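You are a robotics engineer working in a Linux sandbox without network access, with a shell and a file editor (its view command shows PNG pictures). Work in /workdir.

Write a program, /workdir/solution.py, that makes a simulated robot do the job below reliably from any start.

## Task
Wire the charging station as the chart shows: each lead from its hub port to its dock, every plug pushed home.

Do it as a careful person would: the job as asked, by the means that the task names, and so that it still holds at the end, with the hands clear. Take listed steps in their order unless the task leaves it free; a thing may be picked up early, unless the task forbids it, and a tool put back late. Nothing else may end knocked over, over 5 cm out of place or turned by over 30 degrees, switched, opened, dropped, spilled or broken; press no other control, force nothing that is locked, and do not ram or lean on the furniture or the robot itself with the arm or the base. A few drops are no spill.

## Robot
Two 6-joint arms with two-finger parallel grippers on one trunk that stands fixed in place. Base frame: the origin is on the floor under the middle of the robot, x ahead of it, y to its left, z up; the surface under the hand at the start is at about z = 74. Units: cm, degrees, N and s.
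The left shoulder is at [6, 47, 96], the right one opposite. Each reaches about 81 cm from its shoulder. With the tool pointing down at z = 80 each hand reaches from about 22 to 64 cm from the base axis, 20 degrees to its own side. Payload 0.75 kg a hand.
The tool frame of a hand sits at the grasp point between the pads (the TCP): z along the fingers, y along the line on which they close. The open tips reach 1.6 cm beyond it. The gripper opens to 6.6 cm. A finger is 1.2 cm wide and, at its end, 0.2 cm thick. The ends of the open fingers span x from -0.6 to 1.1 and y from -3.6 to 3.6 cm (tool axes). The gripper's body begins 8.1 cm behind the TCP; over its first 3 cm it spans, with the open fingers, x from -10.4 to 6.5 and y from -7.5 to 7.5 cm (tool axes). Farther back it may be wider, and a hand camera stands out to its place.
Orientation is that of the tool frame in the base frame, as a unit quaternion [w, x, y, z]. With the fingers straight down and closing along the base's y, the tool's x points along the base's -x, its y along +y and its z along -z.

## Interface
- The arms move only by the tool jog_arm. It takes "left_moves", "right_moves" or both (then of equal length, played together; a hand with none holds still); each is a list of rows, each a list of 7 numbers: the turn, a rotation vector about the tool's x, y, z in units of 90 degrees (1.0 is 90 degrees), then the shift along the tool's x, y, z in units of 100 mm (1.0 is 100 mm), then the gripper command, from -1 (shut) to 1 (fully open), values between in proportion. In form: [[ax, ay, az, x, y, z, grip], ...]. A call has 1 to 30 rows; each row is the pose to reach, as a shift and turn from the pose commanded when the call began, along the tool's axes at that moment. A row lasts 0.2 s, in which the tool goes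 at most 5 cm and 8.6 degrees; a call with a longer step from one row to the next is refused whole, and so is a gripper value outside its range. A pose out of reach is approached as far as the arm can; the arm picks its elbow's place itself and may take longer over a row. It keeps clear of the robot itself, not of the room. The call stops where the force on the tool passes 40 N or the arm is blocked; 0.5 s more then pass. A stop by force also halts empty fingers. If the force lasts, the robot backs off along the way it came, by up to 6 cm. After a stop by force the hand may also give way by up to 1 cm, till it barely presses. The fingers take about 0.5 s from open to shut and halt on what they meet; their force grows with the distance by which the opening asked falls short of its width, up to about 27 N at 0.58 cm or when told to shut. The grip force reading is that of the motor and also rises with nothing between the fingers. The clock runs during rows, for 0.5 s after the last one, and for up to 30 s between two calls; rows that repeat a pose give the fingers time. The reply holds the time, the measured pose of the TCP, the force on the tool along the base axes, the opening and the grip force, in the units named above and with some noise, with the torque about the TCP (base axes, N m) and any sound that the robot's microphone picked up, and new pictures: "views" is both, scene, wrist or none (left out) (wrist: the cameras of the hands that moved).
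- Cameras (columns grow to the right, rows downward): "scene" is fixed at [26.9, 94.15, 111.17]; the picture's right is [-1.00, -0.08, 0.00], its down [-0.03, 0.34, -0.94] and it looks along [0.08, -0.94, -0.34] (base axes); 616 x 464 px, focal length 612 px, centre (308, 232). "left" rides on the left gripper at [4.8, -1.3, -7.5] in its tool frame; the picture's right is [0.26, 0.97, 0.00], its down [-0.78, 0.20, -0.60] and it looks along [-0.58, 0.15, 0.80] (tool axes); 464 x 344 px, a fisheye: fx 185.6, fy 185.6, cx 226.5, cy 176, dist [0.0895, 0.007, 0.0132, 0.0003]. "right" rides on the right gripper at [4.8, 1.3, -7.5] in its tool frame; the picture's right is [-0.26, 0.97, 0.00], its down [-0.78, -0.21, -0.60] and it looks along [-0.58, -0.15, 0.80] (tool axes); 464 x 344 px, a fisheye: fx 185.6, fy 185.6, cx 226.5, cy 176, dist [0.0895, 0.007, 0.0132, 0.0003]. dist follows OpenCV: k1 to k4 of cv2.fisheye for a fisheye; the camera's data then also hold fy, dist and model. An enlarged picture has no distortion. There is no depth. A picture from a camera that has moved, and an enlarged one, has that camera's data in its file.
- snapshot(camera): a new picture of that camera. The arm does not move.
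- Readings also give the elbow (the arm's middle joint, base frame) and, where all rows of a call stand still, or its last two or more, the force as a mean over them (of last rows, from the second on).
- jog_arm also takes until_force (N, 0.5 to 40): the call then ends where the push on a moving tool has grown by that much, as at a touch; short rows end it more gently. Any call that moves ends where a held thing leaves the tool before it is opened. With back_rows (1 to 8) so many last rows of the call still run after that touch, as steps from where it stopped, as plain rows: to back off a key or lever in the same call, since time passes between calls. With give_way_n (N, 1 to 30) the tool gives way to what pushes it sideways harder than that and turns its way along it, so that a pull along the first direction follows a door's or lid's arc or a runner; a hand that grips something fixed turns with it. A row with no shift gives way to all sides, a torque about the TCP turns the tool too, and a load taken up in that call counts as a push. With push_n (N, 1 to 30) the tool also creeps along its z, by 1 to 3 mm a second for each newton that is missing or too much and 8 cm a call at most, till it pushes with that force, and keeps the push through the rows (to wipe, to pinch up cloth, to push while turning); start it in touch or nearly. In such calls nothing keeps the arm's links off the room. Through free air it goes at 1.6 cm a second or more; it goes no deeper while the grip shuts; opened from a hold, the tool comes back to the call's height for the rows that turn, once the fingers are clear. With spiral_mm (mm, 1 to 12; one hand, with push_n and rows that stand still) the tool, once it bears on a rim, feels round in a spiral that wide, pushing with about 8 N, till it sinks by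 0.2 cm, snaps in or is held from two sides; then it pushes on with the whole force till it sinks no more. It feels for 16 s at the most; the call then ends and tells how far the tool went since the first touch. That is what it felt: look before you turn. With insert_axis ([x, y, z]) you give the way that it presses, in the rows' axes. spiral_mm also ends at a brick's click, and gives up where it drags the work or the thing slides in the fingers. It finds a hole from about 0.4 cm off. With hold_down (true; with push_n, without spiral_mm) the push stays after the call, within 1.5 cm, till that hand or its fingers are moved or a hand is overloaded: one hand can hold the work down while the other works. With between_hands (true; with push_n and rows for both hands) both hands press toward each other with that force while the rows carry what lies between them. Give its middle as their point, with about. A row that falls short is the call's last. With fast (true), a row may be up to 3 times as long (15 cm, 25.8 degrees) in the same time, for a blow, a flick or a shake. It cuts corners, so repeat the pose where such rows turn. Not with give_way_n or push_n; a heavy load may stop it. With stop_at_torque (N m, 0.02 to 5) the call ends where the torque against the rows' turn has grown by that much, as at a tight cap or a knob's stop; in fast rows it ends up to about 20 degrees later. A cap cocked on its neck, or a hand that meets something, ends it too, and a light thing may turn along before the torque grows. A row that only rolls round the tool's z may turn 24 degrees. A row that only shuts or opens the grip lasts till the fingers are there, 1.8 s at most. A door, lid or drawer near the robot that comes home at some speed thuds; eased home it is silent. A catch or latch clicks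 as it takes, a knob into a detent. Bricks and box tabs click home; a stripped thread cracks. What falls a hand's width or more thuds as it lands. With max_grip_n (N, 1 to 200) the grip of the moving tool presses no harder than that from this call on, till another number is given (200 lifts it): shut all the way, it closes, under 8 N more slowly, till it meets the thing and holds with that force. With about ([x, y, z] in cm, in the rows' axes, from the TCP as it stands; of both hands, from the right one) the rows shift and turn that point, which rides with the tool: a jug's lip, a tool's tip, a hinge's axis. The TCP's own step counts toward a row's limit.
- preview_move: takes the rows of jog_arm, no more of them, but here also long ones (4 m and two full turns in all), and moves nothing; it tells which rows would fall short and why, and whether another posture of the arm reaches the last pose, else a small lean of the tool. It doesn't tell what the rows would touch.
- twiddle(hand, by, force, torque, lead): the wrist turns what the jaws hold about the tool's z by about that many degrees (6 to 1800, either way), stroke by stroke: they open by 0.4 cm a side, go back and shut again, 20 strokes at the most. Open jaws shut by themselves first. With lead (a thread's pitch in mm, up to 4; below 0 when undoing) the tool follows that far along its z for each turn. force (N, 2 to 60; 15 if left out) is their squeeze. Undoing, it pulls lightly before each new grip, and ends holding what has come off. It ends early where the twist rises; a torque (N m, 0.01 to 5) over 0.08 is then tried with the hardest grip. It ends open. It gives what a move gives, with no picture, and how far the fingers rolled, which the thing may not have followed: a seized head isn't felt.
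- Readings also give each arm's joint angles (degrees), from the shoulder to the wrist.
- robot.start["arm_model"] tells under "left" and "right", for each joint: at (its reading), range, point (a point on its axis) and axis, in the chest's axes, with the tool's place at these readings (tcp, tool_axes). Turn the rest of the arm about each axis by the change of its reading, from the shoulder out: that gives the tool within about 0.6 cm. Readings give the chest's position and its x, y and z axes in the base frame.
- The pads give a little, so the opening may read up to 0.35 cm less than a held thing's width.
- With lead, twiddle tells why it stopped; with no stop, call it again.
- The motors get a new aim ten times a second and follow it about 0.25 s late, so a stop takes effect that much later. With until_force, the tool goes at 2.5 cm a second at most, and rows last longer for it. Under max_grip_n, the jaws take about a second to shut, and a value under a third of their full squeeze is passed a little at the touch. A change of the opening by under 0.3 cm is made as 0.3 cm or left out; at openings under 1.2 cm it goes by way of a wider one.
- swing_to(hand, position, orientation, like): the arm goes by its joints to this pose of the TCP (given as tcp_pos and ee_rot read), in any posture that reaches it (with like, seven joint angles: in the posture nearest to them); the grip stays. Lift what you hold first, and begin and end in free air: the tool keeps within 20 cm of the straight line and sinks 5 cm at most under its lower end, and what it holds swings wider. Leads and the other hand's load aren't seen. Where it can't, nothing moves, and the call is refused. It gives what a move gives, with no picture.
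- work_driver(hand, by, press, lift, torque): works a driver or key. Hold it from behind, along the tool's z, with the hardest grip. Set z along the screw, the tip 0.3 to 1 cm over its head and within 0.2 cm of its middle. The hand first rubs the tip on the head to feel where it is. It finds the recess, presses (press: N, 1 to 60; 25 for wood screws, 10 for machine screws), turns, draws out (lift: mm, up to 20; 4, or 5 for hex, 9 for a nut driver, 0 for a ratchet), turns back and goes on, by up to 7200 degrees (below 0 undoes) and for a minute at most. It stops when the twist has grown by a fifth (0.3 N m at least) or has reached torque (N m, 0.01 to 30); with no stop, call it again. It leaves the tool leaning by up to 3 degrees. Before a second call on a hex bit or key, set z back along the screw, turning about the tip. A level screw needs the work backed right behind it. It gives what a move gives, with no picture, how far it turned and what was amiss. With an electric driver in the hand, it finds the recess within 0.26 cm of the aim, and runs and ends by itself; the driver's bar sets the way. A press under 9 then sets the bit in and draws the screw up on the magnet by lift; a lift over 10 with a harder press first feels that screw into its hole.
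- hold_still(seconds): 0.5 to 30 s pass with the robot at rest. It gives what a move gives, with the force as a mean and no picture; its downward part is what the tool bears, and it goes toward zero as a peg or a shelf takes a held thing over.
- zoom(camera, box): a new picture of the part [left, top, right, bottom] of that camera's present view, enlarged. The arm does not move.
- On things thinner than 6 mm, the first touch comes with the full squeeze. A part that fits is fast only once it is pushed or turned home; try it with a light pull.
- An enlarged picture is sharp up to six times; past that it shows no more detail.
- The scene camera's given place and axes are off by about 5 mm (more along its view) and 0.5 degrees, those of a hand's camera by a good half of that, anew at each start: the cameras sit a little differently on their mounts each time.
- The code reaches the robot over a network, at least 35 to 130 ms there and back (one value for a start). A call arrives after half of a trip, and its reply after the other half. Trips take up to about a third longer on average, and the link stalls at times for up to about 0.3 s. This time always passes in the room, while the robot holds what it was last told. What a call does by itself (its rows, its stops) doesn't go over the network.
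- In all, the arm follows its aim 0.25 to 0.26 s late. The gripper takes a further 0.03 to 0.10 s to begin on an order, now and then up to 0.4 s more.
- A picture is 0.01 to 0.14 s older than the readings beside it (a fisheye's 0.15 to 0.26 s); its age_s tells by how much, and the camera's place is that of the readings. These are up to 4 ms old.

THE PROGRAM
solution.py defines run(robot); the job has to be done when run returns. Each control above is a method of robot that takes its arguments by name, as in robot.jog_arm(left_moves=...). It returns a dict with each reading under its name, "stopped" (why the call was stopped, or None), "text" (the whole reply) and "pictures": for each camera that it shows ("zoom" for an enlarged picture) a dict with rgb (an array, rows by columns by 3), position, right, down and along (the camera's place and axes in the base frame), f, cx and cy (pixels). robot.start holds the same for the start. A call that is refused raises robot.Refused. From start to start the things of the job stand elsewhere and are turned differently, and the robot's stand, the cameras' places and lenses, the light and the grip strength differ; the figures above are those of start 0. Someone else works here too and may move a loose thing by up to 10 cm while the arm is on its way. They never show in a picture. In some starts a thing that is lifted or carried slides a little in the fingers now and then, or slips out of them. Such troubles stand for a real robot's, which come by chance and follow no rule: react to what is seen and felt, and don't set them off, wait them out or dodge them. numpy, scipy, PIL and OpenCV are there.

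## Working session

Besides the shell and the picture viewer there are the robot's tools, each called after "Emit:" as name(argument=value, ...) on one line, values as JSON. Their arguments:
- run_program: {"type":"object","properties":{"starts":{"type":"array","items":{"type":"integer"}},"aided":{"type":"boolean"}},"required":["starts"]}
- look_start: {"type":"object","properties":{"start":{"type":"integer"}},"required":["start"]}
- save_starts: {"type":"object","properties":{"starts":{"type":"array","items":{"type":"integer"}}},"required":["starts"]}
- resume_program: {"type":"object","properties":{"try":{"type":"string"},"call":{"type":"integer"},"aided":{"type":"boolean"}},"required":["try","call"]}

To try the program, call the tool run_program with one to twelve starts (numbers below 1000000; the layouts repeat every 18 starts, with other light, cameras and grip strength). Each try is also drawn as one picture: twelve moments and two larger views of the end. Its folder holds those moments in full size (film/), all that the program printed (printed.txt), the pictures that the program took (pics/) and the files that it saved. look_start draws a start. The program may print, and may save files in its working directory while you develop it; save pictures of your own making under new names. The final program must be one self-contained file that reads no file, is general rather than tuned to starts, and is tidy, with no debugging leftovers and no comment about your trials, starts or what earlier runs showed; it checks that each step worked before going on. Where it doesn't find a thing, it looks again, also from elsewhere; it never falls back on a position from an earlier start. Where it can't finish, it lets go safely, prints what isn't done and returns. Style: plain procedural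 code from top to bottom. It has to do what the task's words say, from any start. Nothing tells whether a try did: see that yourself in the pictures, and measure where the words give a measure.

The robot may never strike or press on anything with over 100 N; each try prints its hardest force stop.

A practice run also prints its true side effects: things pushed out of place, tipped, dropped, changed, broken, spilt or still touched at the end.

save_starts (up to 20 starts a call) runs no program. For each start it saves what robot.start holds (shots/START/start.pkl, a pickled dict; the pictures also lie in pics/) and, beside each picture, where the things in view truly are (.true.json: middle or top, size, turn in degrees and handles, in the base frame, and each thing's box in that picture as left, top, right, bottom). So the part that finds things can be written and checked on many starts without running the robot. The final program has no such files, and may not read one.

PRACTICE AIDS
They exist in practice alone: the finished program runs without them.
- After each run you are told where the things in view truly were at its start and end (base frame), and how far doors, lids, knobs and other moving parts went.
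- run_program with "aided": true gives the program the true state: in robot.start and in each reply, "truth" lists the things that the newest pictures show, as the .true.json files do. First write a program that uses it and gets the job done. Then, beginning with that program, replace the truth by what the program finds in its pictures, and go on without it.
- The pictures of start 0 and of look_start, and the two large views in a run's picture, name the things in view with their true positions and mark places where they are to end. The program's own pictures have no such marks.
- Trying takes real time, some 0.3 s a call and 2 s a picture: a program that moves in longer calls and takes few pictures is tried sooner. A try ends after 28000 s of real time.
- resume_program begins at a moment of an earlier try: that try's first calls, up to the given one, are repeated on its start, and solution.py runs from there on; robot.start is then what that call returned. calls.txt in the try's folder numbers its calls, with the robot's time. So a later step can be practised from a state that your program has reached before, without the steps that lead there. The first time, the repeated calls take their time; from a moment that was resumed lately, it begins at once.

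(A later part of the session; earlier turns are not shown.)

```bash
cd /workdir && wc -l src/*.py && cat build.py ed.py dig.sh && cat src/p1.py
```

```text
   42 src/debug.py
  348 src/p1.py
  247 src/p2.py
  132 src/p3.py
  172 src/p4.py
  615 src/p5.py
 1556 total
# python3 build.py [final] : src/p*.py -> solution.py (with debug hooks unless final); dev.py always has the hooks
import sys, glob
text = ''.join(open(f).read() for f in sorted(glob.glob('/workdir/src/p?.py')))
dev = text + '\n' + open('/workdir/src/debug.py').read()
open('/workdir/dev.py', 'w').write(dev)
if 'final' in sys.argv:
    dev = ''.join(l for l in text.splitlines(True) if not l.rstrip().endswith('#D'))
for extra in sys.argv[1:]:
    if extra.endswith('.py'): dev += open(extra).read()
open('/workdir/solution.py', 'w').write(dev)
def sub(f,a,b,n=1):
    f='/workdir/src/'+f+'.py' if '/' not in f else f
    s=open(f).read(); assert s.count(a)>=1,(f,a); assert n!=1 or s.count(a)==1,('many',f,a); open(f,'w').write(s.replace(a,b))
def between(f,a,b,new):
    f='/workdir/src/'+f+'.py'; s=open(f).read(); i=s.index(a); j=s.index(b,i+1) if b else len(s); open(f,'w').write(s[:i]+new+s[j:])
#!/bin/bash
# dig.sh RUN_startN : short digest
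grep -v '^      \|^spots\|pic \|   fits\|   held\|   port\|   grip\|   down\|^study\|^mount\|^leans\|^chart\|^row\|heard: snap\|>> .*stopped' runs/$1/notes.txt | sed 's/ real=.*//; s/the \([a-z]*\) lead in its dock/\1-dock/; s/the \([a-z]*\) lead in hub port ./\1-hub/; s/; the commanded pose.*//; s/^\(   put [^]]*\]\).*/\1/; s/^   inspect \([a-z]* [a-z]*\).* out/   insp \1/; s/RESULT [a-z]* [a-z]* [a-z]*/R/' | tr -s ' ' | tr '\n' '|' | sed 's/|JOB /\n/g'; echo
"""Wire the charging station as its chart shows.

The hand cameras find the hub, the docks and the chart. Each plug is then picked off the table,
lined up with its port by eye and pushed home. Lengths are in cm, angles in degrees, forces in N.
"""
from functools import partial
from itertools import product
from types import SimpleNamespace

import cv2
import numpy as np
from scipy.ndimage import gaussian_filter, gaussian_filter1d, map_coordinates
from scipy.optimize import least_squares, linear_sum_assignment
from scipy.spatial.transform import Rotation

TABLE = 74.0
UP = np.array([0.0, 0.0, 1.0])

# The arm: its links, and for each joint the half width of its friction band, the usual offset
# of that band from the command, and its stiffness in N m per degree.
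UPPER_ARM, FOREARM, HAND_LENGTH, CRANK = 30.594, 30.0, 20.0, 11.31
FRICTION = np.array([0.15, 0.78, 0.28, 0.22, 0.15, 0.15])
SAG = np.array([0.0, 0.68, 0.0, 0.0, 0.3, 0.0])
STIFFNESS = np.array([1.47, 4.6, 3.8, 1.17, 5.0, 0.15])
LOWEST, HIGHEST = np.array([[-170, -100, 14, -170, -100, -174], [170, 69.7, 175, 170, 125, 174]])
WAIST_GIVE = 6.9
FULL_GAP = 6.6
# A finger in the tool frame, with y counted from its pad: the outline of its tip as the hand
# camera sees it, and its whole hull.
FINGERTIP = np.array([(1.08, 1.03, 0), (0.82, 0.16, 1.6), (0.82, 0, 1.6), (-0.19, 0, 1.6), (-0.75, 0.15, 0)])
FINGER = np.vstack([FINGERTIP, [(-2.7, 0.68, -5.5), (-2.7, 3, -5.5), (2.6, 0.55, -3.9), (2.4, 2.7, -3.7),
                                (3.1, 0.75, -5.5), (3.1, 3, -5.5), (2.7, 0.75, -6.6), (2.7, 3, -6.6)]])

# A plug's frame sits at the front of its body, with x toward the tip. Bodies are length, width
# and height; ports are half width and half height.
BODY = dict(wide=(2.8, 1.7, 1.0), slim=(2.8, 1.3, 0.9), barrel=(2.8, 1.15, 1.15))
BODY.update({kind + ' on edge': (length, height, width) for kind, (length, width, height) in BODY.items() if width > height})
TIP = dict(wide=0.9, slim=0.6, barrel=1.0)
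PORT = dict(wide=(0.663, 0.289), slim=(0.48, 0.181), barrel=(0.325, 0.325))
PORT_HEIGHT = 2.4
FACE = 0.1
HUB_PORTS = (6.0, 2.0, -2.0, -6.0)

# For each lead its hue, and the mix of red, green and blue that sets it off from grey.
HUE = dict(red=356.0, orange=22.0, yellow=48.0, green=142.0)
TINT = dict(red=(1, -0.7, -0.3), orange=(1, -0.3, -0.7), yellow=(0.6, 0.4, -1), green=(-0.8, 1, -0.2))

MOST_TRIES = 10


class Setback(Exception):
    """A step did not work out; the hands are cleared and it may be tried again."""


# ---------------------------------------------------------------- geometry

def turn(axes, angles):
    return Rotation.from_euler(axes, angles, degrees=True).as_matrix()


def rotvec(R):
    return Rotation.from_matrix(R).as_rotvec(degrees=True)


def from_rotvec(v):
    return Rotation.from_rotvec(v, degrees=True).as_matrix()


def angle_between(R0, R1):
    return np.linalg.norm(rotvec(R0.T @ R1))


def heading_of(R):
    return np.degrees(np.arctan2(R[1, 0], R[0, 0]))


def tool_axes(pitch, heading=0.0):
    """The tool pointing down, with the fingers tipped forward by pitch."""
    return turn('ZY', [heading, 180 - pitch])


def blend(start, end, share):
    (p0, R0), (p1, R1) = start, end
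    return p0 + (p1 - p0) * share, R0 @ from_rotvec(rotvec(R0.T @ R1) * share)


def unit(v):
    return v / (np.linalg.norm(v, axis=-1, keepdims=True) + 1e-9)


def robust(misfit):
    """Misfits made to count for less and less beyond 1."""
    return np.sign(misfit) * np.sqrt(np.log1p(misfit ** 2))


# ---------------------------------------------------------------- arms

def joints_for(hand, p, R):
    wrist = p - HAND_LENGTH * R[:, 2] - hand.shoulder
    elbow = np.arccos(np.clip((wrist @ wrist - UPPER_ARM ** 2 - FOREARM ** 2) / (2 * UPPER_ARM * FOREARM), -1, 1))
    lift = (np.arctan2(np.hypot(wrist[0], wrist[1]), wrist[2])
            - np.arctan2(FOREARM * np.sin(elbow), UPPER_ARM + FOREARM * np.cos(elbow)))
    waist, lift, elbow = np.degrees([np.arctan2(wrist[1], wrist[0]), lift, elbow])
    rest = Rotation.from_matrix(turn('ZY', [waist, lift + elbow]).T @ R).as_euler('ZYZ', degrees=True)
    return np.r_[waist, lift - CRANK, elbow + CRANK, rest]


def pose_for(hand, q):
    forearm = turn('ZY', [q[0], q[1] + q[2]])
    R = forearm @ turn('ZYZ', q[3:])
    upper_arm = turn('ZY', [q[0], q[1] + CRANK])
    return hand.shoulder + UPPER_ARM * upper_arm[:, 2] + FOREARM * forearm[:, 2] + HAND_LENGTH * R[:, 2], R


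def leeway(hand, p, R):
    """Roughly how many degrees the arm has left at this read pose before a limit, a straight wrist,
    or the gripper's body meeting the robot's own platform."""
    q = joints_for(hand, p, R)
    off_platform = p[0] - 9.5 * R[0, 2] + 0.4 * (p[2] - TABLE) - 24.6 - 1.5 * abs(R[0, 1]) - 3 * max(R[0, 0], 0)
    return min(70 - q[1], (q[2] - 20) / 2, 170 - q[2], (120 - abs(q[3])) / 3,
               (q[4] - 10) / 2, (122 - q[4]) / 2, (170 - abs(q[5])) / 2, 3 * off_platform)


def joint_bend(hand, q, force):
    """By how much each joint gives way under a force on the tool."""
    p = pose_for(hand, q)[0]
    levers = np.array([pose_for(hand, q + step)[0] - p for step in 0.01 * np.eye(6)]) / 0.01
    return np.degrees(levers @ force) / 100 / STIFFNESS


def take_reading(hand, reply):
    w, x, y, z = reply[hand.side + '_ee_rot']
    hand.pos = np.array(reply[hand.side + '_tcp_pos'], float)
    hand.read = Rotation.from_quat([x, y, z, w]).as_matrix()
    hand.joints = list(reply[hand.side + '_joint angles'])
    hand.force = np.array(reply[hand.side + '_contact_force'], float)
    hand.gap = reply[hand.side + '_finger_gap']
    hand.squeeze = reply[hand.side + '_gripper_force']


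def new_hand(robot, side):
    """The state of one hand. Its tool is truly turned by lean from where it is read, and its
    camera truly sits off by mount; both are measured from pictures."""
    shoulder = np.add(robot.start['chest position'], robot.start['arm_model'][side]['point'][1])
    hand = SimpleNamespace(robot=robot, side=side, sign=1 if side == 'left' else -1, shoulder=shoulder,
                           opening=FULL_GAP, sag=SAG.copy(), lean=np.eye(3), usual_lean=np.eye(3),
                           mount=np.zeros(3), heard=set())
    hand.perch = np.array([37.0, 29.0 * hand.sign, TABLE + 31])
    take_reading(hand, robot.start)
    hand.aim = hand.pos, hand.read
    hand.lens = robot.start['pictures'][side]
    hand.camera_at = hand.read.T @ (hand.lens['position'] - hand.pos)
    hand.camera_axes = hand.read.T @ axes_of(hand.lens)
    return hand


def true_axes(hand):
    return hand.read @ hand.lean


def play(hand, poses, preview=False):
    """Command these poses one after the other. A stop, or a pose out of reach, raises a Setback."""
    path = [hand.aim]
    for pose in poses:
        last = path[-1]
        count = int(max(np.linalg.norm(pose[0] - last[0]) / 4.8, angle_between(last[1], pose[1]) / 8.3)) + 1
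        path += [blend(last, pose, (k + 1) / count) for k in range(count)]
    for first in range(1, len(path), 30):
        p0, R0 = hand.aim
        part = path[first:first + 30]
        rows = [[*(rotvec(R0.T @ R) / 90), *(R0.T @ (p - p0) / 10), 2 * hand.opening / FULL_GAP - 1] for p, R in part]
        moves = {hand.side + '_moves': np.array(rows).tolist()}
        if preview and 'fall short' in hand.robot.preview_move(**moves)['text']:
            note('   short', hand.robot.preview_move(**moves)['text'][:200], part[-1][0].round(1))  #D
            raise Setback('the arm cannot reach there')
        follow(hand, hand.robot.jog_arm(**moves, views='none'), part[-1])


def follow(hand, reply, aim):
    """Take in what a move toward this aim has reported."""
    take_reading(hand, reply)
    trace(hand, reply)  #D
    hand.heard |= {sound for sound in ('snap', 'pop') if sound in reply['text']}
    hand.aim = aim
    if reply['stopped'] or 'now the measured' in reply['text']:
        hand.aim = hand.pos, hand.read
        raise Setback(reply['stopped'] or 'the arm fell short')


def anchor(hand):
    """Give the present aim in absolute terms, so that errors of the relative moves do not add up."""
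    p, R = hand.aim
    x, y, z, w = Rotation.from_matrix(R).as_quat().tolist()
    follow(hand, hand.robot.swing_to(hand=hand.side, position=p.tolist(), orientation=[w, x, y, z], like=hand.joints), hand.aim)


def path_to(hand, goal, step):
    """Joint angles from here to the goal: along a straight line, unless that would flip the wrist,
    and in steps that are not too long for the tool or for a joint."""
    q = np.array([joints_for(hand, *blend((hand.pos, hand.read), goal, share)) for share in np.linspace(0, 1, 41)])
    if np.abs(np.diff(q, axis=0)).max() > 15 or q[:, 4].min() < min(12, q[0, 4], q[-1, 4]) - 1:
        q = np.linspace(q[0], q[-1], 41)
    least = max(np.linalg.norm(goal[0] - hand.pos) / step, angle_between(hand.read, goal[1]) / 7) / 40
    rows = np.r_[0, np.cumsum(np.maximum((np.abs(np.diff(q, axis=0)) / [6, 6, 7, 12, 12, 12]).max(1), least + 1e-9))]
    marks = np.linspace(0, rows[-1], int(rows[-1]) + 2)
    return np.column_stack([np.interp(marks, rows, angles) for angles in q.T])


def go(hand, p, R, step=3.5, rest=0):
    """Bring the tool to a pose. Each joint is aimed past its friction, whose band is learned on the way."""
    goal = np.asarray(p, float), R @ hand.lean.T
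    q = path_to(hand, goal, step)
    way = np.sign(np.diff(q, axis=0))
    aims = np.where(np.ptp(q, axis=0) < 0.06, joints_for(hand, *hand.aim), q[1:] - hand.sag + way * FRICTION).clip(LOWEST, HIGHEST)
    play(hand, [pose_for(hand, aim) for aim in [*aims] + [aims[-1]] * rest], preview=len(aims) > 4 or leeway(hand, *goal) < 3)
    reached = joints_for(hand, hand.pos, hand.read)
    offset = reached - aims[-1]
    moved = (reached - q[-2]) * way[-1] > 0.15
    hand.sag = np.where(moved, 0.4 * hand.sag + 0.6 * (offset + way[-1] * FRICTION),
                        np.clip(hand.sag, offset - FRICTION, offset + FRICTION)).clip(-2, 2)


def press(hand, p, R, force):
    """Tense the arm at a pose so that the tool presses along this force, as far as the waist allows."""
    R = R @ hand.lean.T
    q = joints_for(hand, p, R)
    way = np.sign(joints_for(hand, p + 0.1 * unit(force), R) - q)
    aim = np.clip(q - hand.sag + way * FRICTION + joint_bend(hand, q, force), LOWEST, HIGHEST)
    waist = joints_for(hand, hand.pos, hand.read)[0]
    aim[0] = np.clip(aim[0], waist - WAIST_GIVE, waist + WAIST_GIVE)
    play(hand, [pose_for(hand, aim)])


def relax(hand):
    play(hand, [pose_for(hand, joints_for(hand, hand.pos, hand.read) - hand.sag)] * 2)


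def lower(hand, p, R):
    """Let the tool down the last bit to a pose in short steps, and stop where it meets something."""
    for height in (0.8, 0.4, 0):
        sag = hand.sag
        go(hand, p + height * UP, R, step=0.5)
        note('      low', height, (hand.pos - p).round(2), hand.force)  #D
        if hand.pos[2] > p[2] + height + 0.15 and hand.force[2] > 6:
            hand.sag = sag
            relax(hand)
            return


def set_fingers(hand, opening):
    hand.opening = opening
    play(hand, [hand.aim] * 3)


# ---------------------------------------------------------------- cameras

def axes_of(camera):
    u, _, vt = np.linalg.svd(np.column_stack([camera['right'], camera['down'], camera['along']]))
    return u @ vt


def fisheye_radius(angle, dist):
    return angle * np.polyval([*dist[::-1], 1], angle ** 2)


def project(pic, points):
    v = (np.asarray(points, float) - pic.at) @ pic.axes
    if pic.dist is None:
        scale = 1 / np.maximum(v[..., 2], 0.1)
    else:
        radius = np.hypot(v[..., 0], v[..., 1]) + 1e-9
        scale = fisheye_radius(np.arctan2(radius, v[..., 2]), pic.dist) / radius
    return pic.centre + pic.f * scale[..., None] * v[..., :2]


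def rays(pic, pixels):
    v = (np.asarray(pixels, float) - pic.centre) / pic.f
    radius = np.linalg.norm(v, axis=-1, keepdims=True) + 1e-9
    if pic.dist is None:
        angle = np.arctan(radius)
    else:
        angles = np.linspace(0, 1.6, 800)
        angle = np.interp(radius, fisheye_radius(angles, pic.dist), angles)
    return np.concatenate([np.sin(angle) * v / radius, np.cos(angle)], -1) @ pic.axes.T


def sample(image, pixels, outside=0):
    pixels = pixels.astype(np.float32)
    return cv2.remap(image.astype(np.float32), pixels[..., 0], pixels[..., 1], cv2.INTER_LINEAR,
                     borderValue=(outside,) * 3)


def camera_model(hand, lens, at, axes):
    """A camera that is read at this place, put where it truly is."""
    fix = true_axes(hand) @ hand.read.T
    return SimpleNamespace(at=hand.pos + fix @ (at - hand.pos) + true_axes(hand) @ hand.mount, axes=fix @ axes,
                           f=lens['f'], centre=np.array([lens['cx'], lens['cy']]),
                           dist=lens['dist'] if lens.get('model') == 'fisheye' else None)


def on_finger(hand, points, side):
    return (points + [0, hand.gap / 2, 0]) * [1, side, 1]


def develop(hand, shot):
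    """A picture with its true camera, its colours balanced, and masks of the leads and the fingers."""
    pic = camera_model(hand, shot, shot['position'], axes_of(shot))
    pic.raw = shot['rgb'].astype(np.float32)
    some = pic.raw[::4, ::4].reshape(-1, 3)
    grey = some[(some.max(1) > 70) & (some.max(1) < 250) & (np.ptp(some, axis=1) < 0.3 * some.max(1))]
    cast = np.median(grey / grey.mean(1, keepdims=True), 0) if len(grey) > 100 else np.ones(3, np.float32)
    pic.rgb = pic.raw / cast
    hue, saturation, value = cv2.split(cv2.cvtColor(cv2.GaussianBlur(pic.rgb, (0, 0), 0.8) / 255, cv2.COLOR_RGB2HSV))
    chroma = saturation * value
    apart = {colour: np.abs((hue - h + 180) % 360 - 180) for colour, h in HUE.items()}
    nearest = np.min(list(apart.values()), 0)
    pic.lead, pic.strength = {}, {}
    for colour in HUE:
        mask = (apart[colour] <= nearest) & (nearest < 35) & (chroma > 0.035)
        vivid = chroma[mask & (saturation > 0.4) & (chroma > 0.08)]
        usual = np.percentile(vivid, 75) if len(vivid) > 30 else 0.4
        pic.strength[colour] = mask * (saturation + chroma / usual)
        pic.lead[colour] = (pic.strength[colour] > 0.82) & (saturation > 0.2)
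    pic.finger = {}
    for side in (-1, 1):
        corners = project(pic, hand.pos + on_finger(hand, FINGER, side) @ true_axes(hand).T)
        pic.finger[side] = np.zeros(hue.shape, np.uint8)
        cv2.fillConvexPoly(pic.finger[side], cv2.convexHull(corners.clip(-5000, 5000).astype(np.int32)), 1)
    leads = (np.any(list(pic.lead.values()), 0) & (chroma > 0.18)).astype(np.uint8)
    leads = cv2.morphologyEx(leads, cv2.MORPH_OPEN, np.ones((3, 3), np.uint8))
    pic.hidden = cv2.dilate(leads | pic.finger[-1] | pic.finger[1], np.ones((7, 7), np.uint8))
    keep(hand, shot, pic)  #D
    return pic


def wide_view(hand):
    return develop(hand, hand.robot.snapshot(camera=hand.side)['pictures'][hand.side])


def close_view(hand, point, size):
    """An enlarged picture of a square of that many pixels round a point."""
    camera = camera_model(hand, hand.lens, hand.pos + hand.read @ hand.camera_at, hand.read @ hand.camera_axes)
    limit = np.array(hand.lens['rgb'].shape[1::-1]) - size
    corner = np.clip(project(camera, point) - size / 2, 0, limit)
    reply = hand.robot.zoom(camera=hand.side, box=np.r_[corner, corner + size].tolist())
    return develop(hand, reply['pictures']['zoom'])
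```

```bash
cd /workdir && cat src/p4.py
```

```text
# ---------------------------------------------------------------- reach

def grip_for(kind, pitch, back=1.6):
    """A plug's pose in the tool frame, held that far behind its front with the tips level with its underside."""
    R = tool_axes(pitch)
    above = BODY[kind][2] / 2 - 0.5 * abs(np.sin(np.radians(pitch)))
    return FINGERTIP[2:4].mean(0) + R.T @ [back, 0, above], R.T


def tool_for(p, R, grip):
    axes = R @ grip[1].T
    return p - axes @ grip[0], axes


def room_at(hand, p, R, grip, lean=None):
    """The arm's leeway when it holds a plug at this pose, and just above it."""
    tool, axes = tool_for(p, R, grip)
    axes = axes @ (hand.lean if lean is None else lean).T
    return min(leeway(hand, tool, axes), leeway(hand, tool + 8 * UP, axes))


def best_pitch(room, liked=30, pitches=range(5, 50, 5)):
    """The pitch nearest to the liked one at which room(pitch) is ample, and that room."""
    return max(((pitch, room(pitch)) for pitch in pitches), key=lambda o: min(o[1], 6) - 0.04 * abs(o[0] - liked))


def rise(hand, height):
    if hand.pos[2] < height - 1:
        p, R = np.r_[hand.pos[:2], height], true_axes(hand)
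        go(hand, p, R, step=2.5)


def park(hand):
    """Bring the open hand to its own side, high up, from where it overlooks the leads."""
    if np.linalg.norm(hand.pos - hand.perch) > 3:
        rise(hand, TABLE + 9)
        hand.opening, hand.lean = FULL_GAP, hand.usual_lean
        go(hand, hand.perch, tool_axes(-5))
        anchor(hand)


def make_way(hands, worker):
    for hand in hands:
        if hand is not worker:
            park(hand)


def nearer(hands, y):
    return min(hands, key=lambda hand: abs(hand.shoulder[1] - y))


# ---------------------------------------------------------------- survey of the station

def look_down_on(hand, spot, offset, size):
    """Look at a place on the row from in front and above."""
    eye = spot + offset
    pitch, room = best_pitch(lambda pitch: min(leeway(hand, at, tool_axes(pitch) @ hand.lean.T) for at in (eye, spot - [3, 0, 0])))
    while leeway(hand, eye, tool_axes(pitch) @ hand.lean.T) < 1 and np.linalg.norm(eye - spot) < 25:
        eye = eye + unit(hand.shoulder - eye)
    go(hand, eye, tool_axes(pitch), rest=2)
    return close_view(hand, spot + [1.5, 0, 0], size)


def study(hands, hand, box, kinds):
    """Look at a box from near by, and note its place and the hand's lean there. Tells if it is a box."""
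    make_way(hands, hand)
    hub = kinds == ['wide']
    for offset in ([-3, 0, 11], [-6, 2 * hand.sign, 12]):
        pic = look_down_on(hand, box.p, offset, 210 if hub else 160)
        fits = [(score, port_clearness(pic, p, R, kind), kind, p, R) for kind in kinds
                for score, p, R in find_boxes(pic, kind, box.p, 3.5, 7 if hub else 3.5, 10 if hub else 4)]
        if fits:
            score, clear, kind, p, R = max(fits, key=lambda fit: fit[0] + 0.05 * min(fit[1], 8))
            fit_edges(pic, box_edges(kind), p, R, (2,)); show(pic, 'study')  #D
            note('study', hand.side, kind, p.round(2), rotvec(R).round(1), round(score, 2), round(clear, 1))  #D
            if score > 0.62 and clear > 3:
                box.kind, box.label = kind, dock_label(pic, p, R)
                box.p = box.at[hand.side] = straighten(hand, p, R, np.eye(3))
                box.lean[hand.side] = hand.lean
                return True
    return False


def new_box(p):
    return SimpleNamespace(p=np.r_[p[:2], TABLE + PORT_HEIGHT], at={}, lean={})


def find_hub(hands):
    for x, y in [(x, y) for x in (52, 44, 60) for y in (6, -8, 20, -22)]:
        hand, spot = nearer(hands, y), np.array([x, y, TABLE + PORT_HEIGHT])
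        make_way(hands, hand)
        pic = look_down_on(hand, spot, [-7, 0, 17], 230)
        fits = find_boxes(pic, 'wide', spot, 10, 13, 8)
        show(pic, 'hub')  #D
        if fits and fits[0][0] > 0.45:
            hub = new_box(fits[0][1])
            if study(hands, hand, hub, ['wide']):
                return hub
    raise Setback('the hub was not found')


def find_docks(hands, hub):
    """Walk along the row on both sides of the hub, and again in other steps while docks are missing."""
    docks = []
    for first_step, stride in ((20, 15), (16, 10)):
        for way in (1, -1):
            y = hub.p[1] + way * first_step
            while abs(y) < 62 and len(docks) < len(HUB_PORTS):
                hand, spot = nearer(hands, y), np.r_[hub.p[0], y, TABLE + PORT_HEIGHT]
                make_way(hands, hand)
                pic = look_down_on(hand, spot, [-5, 0, 15], 190)
                fits = find_boxes(pic, 'barrel', spot, 5, 9, 8)
                show(pic, 'walk')  #D
                y += way * stride
                for score, p, _ in sorted(fits, key=lambda fit: way * fit[1][1] // 8 - fit[0]):
                    free = abs(p[1] - hub.p[1]) > 12 and all(abs(p[1] - dock.p[1]) > 8 for dock in docks)
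                    if score > 0.55 and free:
                        dock = new_box(p)
                        if study(hands, nearer(hands, p[1]), dock, ['slim', 'barrel']):
                            docks.append(dock)
                            y = dock.p[1] + way * stride
    if len(docks) < len(HUB_PORTS):
        raise Setback('not all docks were found')
    return docks


def read_chart(hands, hub, docks):
    """For each lead's colour the number of its hub port, from 0, and its dock."""
    for y, pitch in ((8, 55), (-4, 55), (20, 50), (-18, 50), (6, 65), (6, 42)):
        hand = nearer(hands, y)
        make_way(hands, hand)
        rise(hand, TABLE + 18)
        go(hand, [hub.p[0] - 10, y, TABLE + 30], tool_axes(pitch), rest=2)
        middle = np.array([hub.p[0] + 23, y, TABLE + 13])
        for size in (250, 200):
            pic = close_view(hand, middle, size)
            bars = chart_bars(pic, hub.p[0])
            rows = chart_rows(pic, bars) if len(bars) == len(HUE) else None
            show(pic, 'chart')  #D
            if rows:
                scores = np.array([[likeness(label, dock.label) for dock in docks] for _, label in rows.values()])
                lines, chosen = linear_sum_assignment(-scores)
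                note('chart', [(c, int(rows[c][0]), round(docks[k].p[1])) for c, k in zip(rows, chosen)], scores[lines, chosen].round(2))  #D
                if np.sort(scores[lines, chosen])[1] > 0.72:
                    return {colour: (rows[colour][0], docks[k]) for colour, k in zip(rows, chosen)}
            if bars:
                middle = pic.at + np.mean([right for _, right in bars.values()], 0)
    raise Setback('the chart could not be read')


def plan_jobs(hands, hub, docks, wiring):
    """One job for each plug: where its port is for each hand that may serve it."""
    places = np.array([box.p for box in [hub] + docks])
    axes = turn('z', -np.degrees(np.arctan(np.polyfit(places[:, 1], places[:, 0], 1)[0])))
    note('row heading', heading_of(axes).round(1))  #D
    jobs = []
    for colour, (number, dock) in sorted(wiring.items(), key=lambda item: item[1][0]):
        ends = []
        for box, across, name in ((hub, HUB_PORTS[number], f'hub port {number + 1}'), (dock, 0.0, 'its dock')):
            ports = {side: p + across * axes[:, 1] for side, p in box.at.items()}
            levers = {hand.side: abs(ports[hand.side][1] - hand.shoulder[1]) for hand in hands if hand.side in ports}
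            able = [hand for hand in hands if levers.get(hand.side, 999) <= max(min(levers.values()), 48)]
            edges = box_edges(box.kind) - np.r_[0, across, 0, 0, across, 0, 0, 0, 0, 0]
            ends.append(SimpleNamespace(name=f'the {colour} lead in {name}', colour=colour, kind=box.kind, axes=axes,
                                        edges=edges, port=ports, lean=dict(box.lean), lever=levers, hands=able,
                                        p=box.p + across * axes[:, 1], home=False, user=None, tries=0, spots=[],
                                        relays=None, turn=None))
        ends[0].mate, ends[1].mate = ends[1], ends[0]
        jobs += ends
    return jobs
```

```bash
cd /workdir && sed -n 1,430p src/p5.py
```

```text
# ---------------------------------------------------------------- where a plug can be taken

def axes_to_take(plug):
    """A plug's axes without their roll, and without their tilt unless it clearly stands nose down."""
    tilt = np.degrees(np.arcsin(-plug.R[2, 0]))
    return turn('ZY', [heading_of(plug.R), tilt if tilt > 15 else 0])


def lying_at(plug):
    R = axes_to_take(plug)
    return np.r_[plug.p[:2], TABLE + 0.5 - R[2, 0]], R


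def room_at_port(hand, job, grip):
    return room_at(hand, job.port[hand.side], job.axes, grip, job.lean[hand.side])


def direct_route(job, p, R):
    """A hand and pitch that can take a plug from this pose to its port, if there are any."""
    routes = []
    for hand in job.hands:
        def room(pitch):
            grip = grip_for(job.kind, pitch)
            return min(room_at(hand, p, R, grip), room_at_port(hand, job, grip) + 1)

        pitch, spare = best_pitch(room)
        if spare > 2:
            routes.append(SimpleNamespace(hand=hand, pitch=pitch, direct=True, merit=min(spare, 6) - job.lever[hand.side] / 4))
    return max(routes, key=lambda route: route.merit, default=None)


def best_place(hand, job, grip, places, spare):
    """The cheapest of these (cost, place) at which the hand can lay a plug down."""
    return next(((cost, place) for cost, place in places if room_at(hand, place, job.axes, grip) > spare), None)


def table_route(hands, job, p, R, places):
    """A hand and pitch that can take a plug from this pose to one of these places on the table."""
    routes = []
    for hand, pitch in product(hands, range(-25, 50, 10)):
        grip = grip_for(job.kind, pitch)
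        spare = room_at(hand, p, R, grip)
        choice = best_place(hand, job, grip, places, 3) if spare > 0 else None
        if choice:
            merit = min(spare, 6) - 10 * choice[0] - 0.04 * abs(pitch - 25)
            routes.append(SimpleNamespace(hand=hand, pitch=pitch, direct=False, merit=merit))
    return max(routes, key=lambda route: route.merit, default=None)


def clutter(pic, mask, p, R, along, across):
    """The share of a patch, given round a plug's pose, that is covered by a mask."""
    a, b = (v.reshape(1, -1, 1) for v in np.meshgrid(along, across))
    return sample(mask, project(pic, p + a * R[:, 0] + b * R[:, 1])).mean()


def other_leads(pic, colour):
    return np.any([mask for other, mask in pic.lead.items() if other != colour], 0)


def rate_places(views, job, places, start):
    """What it costs to lay a plug at each place, cheapest first: other leads there, its lead's other plug, and the way."""
    rated = []
    for place in places:
        if not job.mate.home or np.linalg.norm(place - job.mate.p) < 32:
            pic = min(views, key=lambda pic: np.linalg.norm(pic.at - place))
            others = other_leads(pic, job.colour)
            cost = (8 * clutter(pic, others, place, job.axes, np.arange(-5, 2, 0.25), np.arange(-3, 3.1, 0.25))
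                    + 3 * clutter(pic, others, place, job.axes, np.arange(-8, 3, 0.25), np.arange(-5, 5.1, 0.25))
                    + sum(np.exp(-(np.linalg.norm(spot.p - place) / 6) ** 2) for spot in job.spots
                          if np.linalg.norm(spot.p - start) > 4)
                    + job.mate.home * np.exp(-((place[1] - job.mate.p[1]) / 3.5) ** 2))
            rated.append((cost + 0.01 * np.linalg.norm(place - start), place))
    return sorted(rated, key=lambda choice: choice[0])


def table_places(jobs):
    """Places on the table in front of the row, up to a little beyond its ends."""
    ports = np.array([job.p for job in jobs])
    return [np.array([ports[:, 0].mean() - back, y, TABLE + 0.5]) for back in (6, 9, 12)
            for y in np.arange(ports[:, 1].min() - 15, ports[:, 1].max() + 16, 2.5)]


def in_loop(job, p, margin):
    """Whether the job's lead, once it is in both its ports, would lie on or round this place."""
    low, high = sorted([job.p[1], job.mate.p[1]])
    return low - margin < p[1] < high + margin and p[0] > job.p[0] - 20 - margin


def relay_places(jobs, views, job, plug):
    """Places from which one hand can take the plug to its port."""
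    if job.relays is None:
        job.relays = [place for place in table_places(jobs) if abs(place[1] - job.p[1]) < 32
                      and all(direct_route(job, place + [1, side, 0], job.axes) for side in (-2, 2))]
    return rate_places(views, job, job.relays, plug.p)


def aside_places(jobs, views, job, plug):
    """Places outside the loops of the leads that are laid before this one."""
    earlier = [other for other in jobs if other.turn < job.turn]
    return rate_places(views, job, [place for place in table_places(jobs)
                                    if not any(in_loop(other, place, 7.5) for other in earlier)], plug.p)


def route_to_port(hands, jobs, views, job, plug):
    """Straight to the port if one hand can do that, or else to a place from where one can."""
    route = None if plug.on_edge else direct_route(job, *lying_at(plug))
    return route or table_route(hands, job, *lying_at(plug), relay_places(jobs, views, job, plug))


def route_aside(hands, jobs, views, job, plug):
    return table_route(hands, job, *lying_at(plug), aside_places(jobs, views, job, plug))


# ---------------------------------------------------------------- finding plugs

def leads_of(jobs):
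    """The jobs in pairs: the hub end and the dock end of each lead."""
    return [(job, job.mate) for job in jobs if job.kind == 'wide']


def note_plugs(jobs, views):
    """Give each job what looks like the loose plugs of its lead, the likeliest for its own first."""
    for lead in leads_of(jobs):
        seated = [job.p - [1.4, 0, 0] for job in lead if job.home]
        spots = []
        for pic in views if len(seated) < 2 else []:
            low, high = (lead[0].p[0] - 30, pic.at[1] - 38), (lead[0].p[0] + 8, pic.at[1] + 38)
            spots += [spot for spot in spot_plugs(pic, lead[0], low, high, TABLE + 0.5)
                      if all(np.linalg.norm(np.cross(unit(spot.middle - pic.at), p - pic.at)) > 3 for p in seated)]
        spots = distinct(spots, 3.5)
        for job in lead:
            job.spots = sorted(spots, key=lambda spot: spot.match[job.mate.kind] - spot.match[job.kind] - 2 * min(spot.score, 0.68))
        if spots: note('spots', lead[0].colour, [(g.middle[:2].round().tolist(), round(heading_of(g.R)), [round(float(v), 2) for v in g.match.values()]) for g in lead[0].spots])  #D
    for pic in views: show(pic, 'leads')  #D


def identify(pic, wanted, near, radius):
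    """The plug of a wanted job that lies within radius of near; its outline tells which it is.
    Most plugs lie flat, but one may lie on its edge or stand nose down."""
    job, doubt = wanted[0], np.array([6, 8, 15, 1, 1, 0.8])
    found = []
    for spot in spot_plugs(pic, job, near - radius, near + radius, near[2])[:3]:
        fits = []
        for on_edge, tilt in ((False, 0), (True, 0), (False, 25), (False, 50)):
            if all(fit.share < 0.8 for fit in fits):
                R = spot.R @ turn('y', tilt)
                p = spot.middle + unit(pic.at - spot.middle) * tilt / 25 + 1.4 * R[:, 0]
                for end in (job, job.mate):
                    shape = end.kind + ' on edge' * on_edge
                    if shape in BODY:
                        fits.append(fit_plug(pic, job.colour, shape, p, R, doubt * (1 + tilt / 25), pic.finger[1] | pic.finger[-1]))
                        fits[-1].job, fits[-1].on_edge = end, on_edge
        note('   fits', round(float(spot.score), 2), [(f.shape, round(f.length, 1), round(f.share, 2)) for f in fits], [(f.p.round(2), Rotation.from_matrix(f.R).as_euler('ZYX', degrees=True).round()) for f in fits if f.length == max(g.length for g in fits)][0])  #D
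        best = max(fits, key=lambda fit: fit.length - 1.5 * fit.on_edge)
        redraw(pic, job.colour, best)  #D
        if best.length > 3.5 and any(best.job is end for end in wanted):
            found.append(best)
    return min(found, key=lambda plug: np.linalg.norm(middle_of(plug) - near) - 0.5 * plug.length, default=None)


def middle_of(plug):
    return plug.p - 1.4 * plug.R[:, 0]


def examine(hands, wanted, spot, router):
    """Look at a spot from near by. If a wanted plug lies there, gives it, as seen by the hand
    that is to take it, and its route."""
    plug, looker = SimpleNamespace(p=spot.p, R=spot.R, job=wanted[0], on_edge=False), None
    for _ in range(3):
        route = router(plug.job, plug) if plug else None
        if route is None:
            break
        if route.hand is looker:
            return plug, route
        looker = route.hand
        make_way(hands, looker)
        rise(looker, TABLE + 8)
        looker.opening, looker.lean = FULL_GAP, looker.usual_lean
        p, R = lying_at(plug)
        go(looker, *tool_for(p + 8 * UP, R, grip_for(plug.job.kind, route.pitch)), rest=2)
        pic = close_view(looker, p - 1.4 * R[:, 0], 190)
        plug = identify(pic, wanted, p - 1.4 * R[:, 0], 6)
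        show(pic, 'plug')  #D
    return None


def find_plug(hands, jobs, job, router):
    """Examine the spots that may be the job's plug; if none is, look over the table from other places."""
    middle = np.mean([other.p for other in jobs], 0)
    for back, y, pitch in ((None, 0, 0), (17, 0, -10), (8, 42, 10), (8, -42, 10), (18, 28, -10), (18, -28, -10), (4, 15, 25), (4, -15, 25)):
        if back:
            hand = nearer(hands, middle[1] + y)
            make_way(hands, hand)
            rise(hand, TABLE + 9)
            go(hand, [middle[0] - back, middle[1] + y, TABLE + 20], tool_axes(pitch), rest=2)
            note_plugs(jobs, [wide_view(hand)])
        for spot in job.spots[:2]:
            found = examine(hands, [job], spot, router)
            if found:
                return found
    raise Setback('the plug was not found within reach')


# ---------------------------------------------------------------- picking up and putting down

def choose_hold(pic, plug, backs):
    """How far behind its front to take a plug, and how much room to leave on its left and right,
    so that the fingers stay clear of cables."""
    length, width, height = BODY[plug.shape]
    R, others = axes_to_take(plug), other_leads(pic, plug.job.colour)
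    cables = (others | pic.lead[plug.job.colour]).astype(np.uint8)
    block = np.array(list(product((0.2, -length - 0.2), (-0.5 * width - 0.15, 0.5 * width + 0.15), (-0.6 * height, 0.6 * height))))
    neck = np.array(list(product([-length - 2], (-0.45, 0.45), (-0.45, 0.45))))
    cv2.fillConvexPoly(cables, cv2.convexHull(project(pic, plug.p + np.vstack([block, neck]) @ plug.R.T).astype(np.int32)), 0)
    cables |= others
    floor, top = plug.p - (height / 2 - 0.25) * UP, plug.p + (height / 2 + 0.25) * UP

    def crowding(choice):
        back, left, right = choice
        along = np.linspace(-0.9, 0.8, 9) - back
        lanes = sum(clutter(pic, cables, level, R, along, side * np.arange(width / 2 + 0.1, width / 2 + room + 0.45, 0.1))
                    * (room + 0.35) * weight
                    for side, room in ((1, left), (-1, right)) for level, weight in ((floor, 1), (top, 0.3)))
        over = clutter(pic, others, top, R, along, np.linspace(-0.5, 0.5, 7) * width)
        return lanes + over + 0.03 * abs(back - 1.7) - 0.02 * (left + right)

    choice = min(product(backs, (0.25, 0.45, 0.8), (0.25, 0.45, 0.8)), key=crowding)
    note('   grip', choice, round(crowding(choice), 2))  #D
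    return choice


def take_hold(hand, plug, pitch, backs=(1.1, 1.4, 1.7, 2.0, 2.3)):
    """Lower the fingers round a plug and shut them. Gives the plug's pose in the tool frame."""
    hand.opening = BODY[plug.shape][1] + 2.2
    for _ in range(3):
        p, R = tool_for(plug.p, axes_to_take(plug), grip_for(plug.shape, pitch))
        go(hand, p + 2.8 * UP, R, step=2.5, rest=2)
        pic = close_view(hand, middle_of(plug), 130)
        guess, plug = plug, identify(pic, [plug.job], middle_of(plug), 4)
        show(pic, 'near')  #D
        if plug is None:
            raise Setback('the plug is no longer where it was seen')
        if np.linalg.norm(plug.p - guess.p) < 1.2 and angle_between(plug.R, guess.R) < 15:
            break
    back, left, right = choose_hold(pic, plug, backs)
    axes, grip = axes_to_take(plug), grip_for(plug.shape, pitch, back)
    p, R = tool_for(plug.p + (left - right) / 2 * axes[:, 1], axes, grip)
    hand.opening = BODY[plug.shape][1] + left + right
    go(hand, p + 1.6 * UP, R, step=0.5)
    lower(hand, p, R)
    note('   down', (hand.pos - p).round(2), hand.force)  #D
    set_fingers(hand, 0)
    check_hold(hand)
    tilt = np.degrees(np.arcsin(axes[2, 0]) - np.arcsin(plug.R[2, 0]))
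    return plug, (grip[0], grip[1] @ turn('y', tilt))


def check_hold(hand):
    if hand.squeeze < 8 or hand.gap < 0.3:
        raise Setback('the plug is not in the fingers')


def pitch_of(grip):
    return np.degrees(np.arctan2(grip[1][2, 0], -grip[1][0, 0]))


def measure_grip(hand, job, grip, pic):
    """Where the plug sits in the fingers. The pads fix its side position and two of its turns."""
    R = true_axes(hand)
    fits = []
    for slide, tilt in ((0, 0), (0.5, 0), (-0.5, 0), (0, 15), (0, -15)):
        if all(fit.share < 0.6 for fit in fits):
            axes = R @ tool_axes(pitch_of(grip) + tilt).T
            fits.append(fit_plug(pic, job.colour, job.kind, hand.pos + R @ (grip[0] * [1, 0, 1]) + slide * axes[:, 0], axes,
                                 np.array([0.7, 5, 0.7, 0.4, 0.04, 0.25]), pic.finger[-hand.sign]))
    plug = max(fits, key=lambda fit: fit.length)
    grip = R.T @ (plug.p - hand.pos), R.T @ plug.R
    note('   held', grip[0].round(2), Rotation.from_matrix(tool_axes(0) @ grip[1]).as_euler('ZYX', degrees=True).round(1), round(plug.length, 1), round(plug.share, 2), hand.gap, hand.squeeze, len(fits))  #D
    return grip if plug.length > 2.5 else None


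def pick(hand, plug, pitch):
    """Take a plug off the table. Gives the plug as last seen, its grip, and whether that is fit for plugging in."""
    plug, grip = take_hold(hand, plug, pitch)
    if hand.gap > BODY[plug.shape][1] + 0.15:
        raise Setback('more than the plug is in the fingers')
    go(hand, hand.pos + 5 * UP - [hand.pos[0] > plug.job.p[0] - 8, 0, 0], true_axes(hand), step=2, rest=2)
    check_hold(hand)
    if plug.on_edge or hand.gap < BODY[plug.shape][1] - 0.28:
        return plug, grip, False
    pic = close_view(hand, hand.pos + true_axes(hand) @ (grip[0] - 1.6 * grip[1][:, 0]), 100)
    measured = measure_grip(hand, plug.job, grip, pic)
    show(pic, 'held')  #D
    return plug, measured or grip, measured is not None and -8 < pitch_of(measured) < 52


def carry_round(hand, job, grip):
    """Bring a plug toward its lead's other end by way of the table's front. That draws its cable
    out from under any lead that it has slid beneath, instead of hooking it round that lead."""
    p, R = hand.pos + true_axes(hand) @ grip[0], true_axes(hand) @ grip[1]
    for share, turned in ((0.2, 0.1), (0.7, 0.6)):
        axes = blend((p, R), (p, job.axes), turned)[1]
        y = p[1] + share * (job.mate.p[1] - p[1])
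        poses = [tool_for(np.array([min(p[0], job.p[0] - back), y, TABLE + 5]), axes, grip) for back in (20, 18, 16, 14)]
        within_reach = [(at, tool) for at, tool in poses if leeway(hand, at, tool @ hand.lean.T) > 2]
        if within_reach:
            go(hand, *within_reach[0], step=2.5)


def put_down(hand, job, grip, places):
    """Lay the held plug at the best place in reach. One that is held by its flat sides is tipped over as it is let go."""
    choice = best_place(hand, job, grip, places, 2) or best_place(hand, job, grip, places, 0)
    if choice is None:
        raise Setback('there is no place in reach to lay the plug')
    place, axes, height = choice[1], job.axes, 0.0
    if hand.gap < BODY[job.kind][1] - 0.28:
        ways = [job.axes @ turn('x', roll) for roll in (40, -40)[::1 if job.tries % 2 else -1]]
        axes, height = max(ways, key=lambda R: min(room_at(hand, place, R, grip), 3)), 0.7
    if job.mate.home and abs(hand.pos[1] - job.mate.p[1]) > 20 > abs(place[1] - job.mate.p[1]):
        carry_round(hand, job, grip)
    go(hand, *tool_for(place + 5 * UP, job.axes, grip), step=3)
    go(hand, *tool_for(place + 2 * UP, axes, grip), step=1.5)
    lower(hand, *tool_for(place + height * UP, axes, grip))
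    note('   put', place.round(1), (hand.pos - tool_for(place, axes, grip)[0]).round(2), hand.force)  #D
    let_go(hand)


def let_go(hand):
    relax(hand)
    set_fingers(hand, min(hand.gap + 1.3, FULL_GAP))
    go(hand, hand.pos + [-1, 0, 6], true_axes(hand), step=1.5)


# ---------------------------------------------------------------- plugging in

def sight_port(hand, job, grip, radius):
    """Measure the port and the held plug in one picture. Gives the grip, and the line of sight to the port."""
    check_hold(hand)
    port = job.port[hand.side]
    held = hand.pos + true_axes(hand) @ (grip[0] - 3 * grip[1][:, 0])
    eye = hand.pos + true_axes(hand) @ hand.camera_at
    pic = close_view(hand, eye + unit(port + UP - eye) + unit(held - eye), 140)
    grip = measure_grip(hand, job, grip, pic)
    spot, clear = find_port(pic, port, job.axes, job.kind, radius)
    p, R, score = fit_edges(pic, job.edges, spot if clear > 4 else port, job.axes, (8, 5, 3, 2), [0.6] * 3 + [0.5] * 3, 0.05)
    fit_edges(pic, job.edges, p, R, (2,), doubt=[.001] * 6); show(pic, 'port', port=port, grip=grip, axes=job.axes)  #D
    note('   port', (p - port).round(2), rotvec(R @ job.axes.T).round(1), round(score, 2), round(clear, 1), (spot - p).round(2))  #D
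    if grip is None:
        raise Setback('the plug sits askew in the fingers')
    if score > 0.5:
        job.port[hand.side] = straighten(hand, p, R, job.axes)
    return grip, unit(p - pic.at)


def depth_in(hand, job, grip):
    """How far the held plug's tip is beyond the face of its box."""
    return job.axes[:, 0] @ (hand.pos + true_axes(hand) @ grip[0] - job.port[hand.side]) + TIP[job.kind] - FACE


def in_line(hand, job, grip):
    """The tool's pose in which the held plug keeps its tip where it is, but points straight at its box."""
    tip = hand.pos + true_axes(hand) @ (grip[0] + TIP[job.kind] * grip[1][:, 0])
    return tool_for(tip - TIP[job.kind] * job.axes[:, 0], job.axes, grip)


def drive_home(hand, job, grip, line=None):
    """Push along the port with rising force until the plug snaps in, or proves to stand on the face.
    Once its tip is in, the hand keeps to that line. What the waist cannot give is made up for by
    pushing outward from the shoulder; that may cock the plug, so each such push is followed by a straight one."""
    way, depths = job.axes[:, 0], []
    reach = job.port[hand.side] - hand.shoulder
    hand.heard.discard('snap')
    for force in (3, 6, 9, 12, 15, 18, 20, 22, 24, 26, 19, 29, 19, 32, 19):
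        p, R = line or in_line(hand, job, grip)
        outward = np.sign(reach[1]) * max(force * abs(reach[1]) - 97 * STIFFNESS[0] * WAIST_GIVE, 0) / reach[0]
        press(hand, p + way * (way @ (hand.pos - p) + 0.1), R, job.axes @ [force, outward, 0])
        depths.append(depth_in(hand, job, grip))
        note('      f', force, round(depths[-1], 2), standoff(hand, job, grip)[1:].round(2), hand.force, hand.gap)  #D
        if line is None and depths[-1] > 0.15:
            line = in_line(hand, job, grip)
        on_face = force >= 15 and depths[-1] < min(depths[-3] + 0.04, 0.28 if force >= 20 else 0.12)
        astray = line is not None and np.linalg.norm(np.cross(way, hand.pos - line[0])) > 0.5
        if 'snap' in hand.heard or on_face or astray or depths[-1] > TIP[job.kind] + 0.6:
            break
    return depths[-1]


def plug_in(hand, job, grip):
    """Line the held plug up with its port and push it in; after a miss, look again and aim anew.
    Tells whether it snapped home."""
    def tool_at(gap, y=0.0, z=0.0):
        return tool_for(job.port[hand.side] + job.axes @ [FACE - TIP[job.kind] - gap, y, z], job.axes, grip)

    aside, bias = -hand.sign, np.zeros(3)
    hand.lean = job.lean[hand.side]
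    go(hand, *tool_at(5.5, 0.8 * aside, 3.0), step=3)
    go(hand, *tool_at(3.4, 0.7 * aside, 0.5), step=1.5, rest=2)
    grip, _ = sight_port(hand, job, grip, 1.8)
    for nudge in np.array([(0, 0), (0, 0), (0, 1), (0, -1), (1, 0), (-1, 0), (0, 2), (0, -2)]) * 0.13:
        go(hand, *tool_at(2.0, 0.4 * aside, 0.05), step=1, rest=2)
        grip, sight = sight_port(hand, job, grip, 0.6)
        y, z = bias[1:] + nudge
        job.user = hand
        for gap in (1.2, 0.7, 0.4, 0.18, 0.0):
            go(hand, *tool_at(gap - bias[0], y, z), step=1)
            note('      at', gap, round(depth_in(hand, job, grip), 2), standoff(hand, job, grip)[1:].round(2))  #D
        depth = drive_home(hand, job, grip)
        note('   RESULT', job.colour, job.kind, hand.side, 'snap' if 'snap' in hand.heard else 'stuck' if depth > 0.28 else 'miss', round(depth, 2))  #D
        if 'snap' in hand.heard or depth > 0.28:
            return 'snap' in hand.heard
        bias = job.axes.T @ sight / (job.axes[:, 0] @ sight) * np.clip(depth, -0.3, 0.3)
        relax(hand)
        go(hand, *tool_at(1.0, y, z), step=0.7)
        go(hand, *tool_at(3.0, 0.7 * aside, 0.4), step=1.5)
    raise Setback('the plug did not find its port')


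def inspect(hands, job):
    """Look at a port from above. Gives the plug in it, if there is one, with how far it stands out."""
    hand = job.user
    make_way(hands, hand)
    rise(hand, TABLE + 8)
    hand.lean, hand.opening = job.lean[hand.side], FULL_GAP
    port = job.port[hand.side]
    pic = look_down_on(hand, port - [2.5, 0, 0], [1, 0, 6.5], 170)
    return seated_plug(pic, job, port)


def seated_plug(pic, job, port):
    plug = identify(pic, [job], port - [1.4, 0, 0], 2.5)
```

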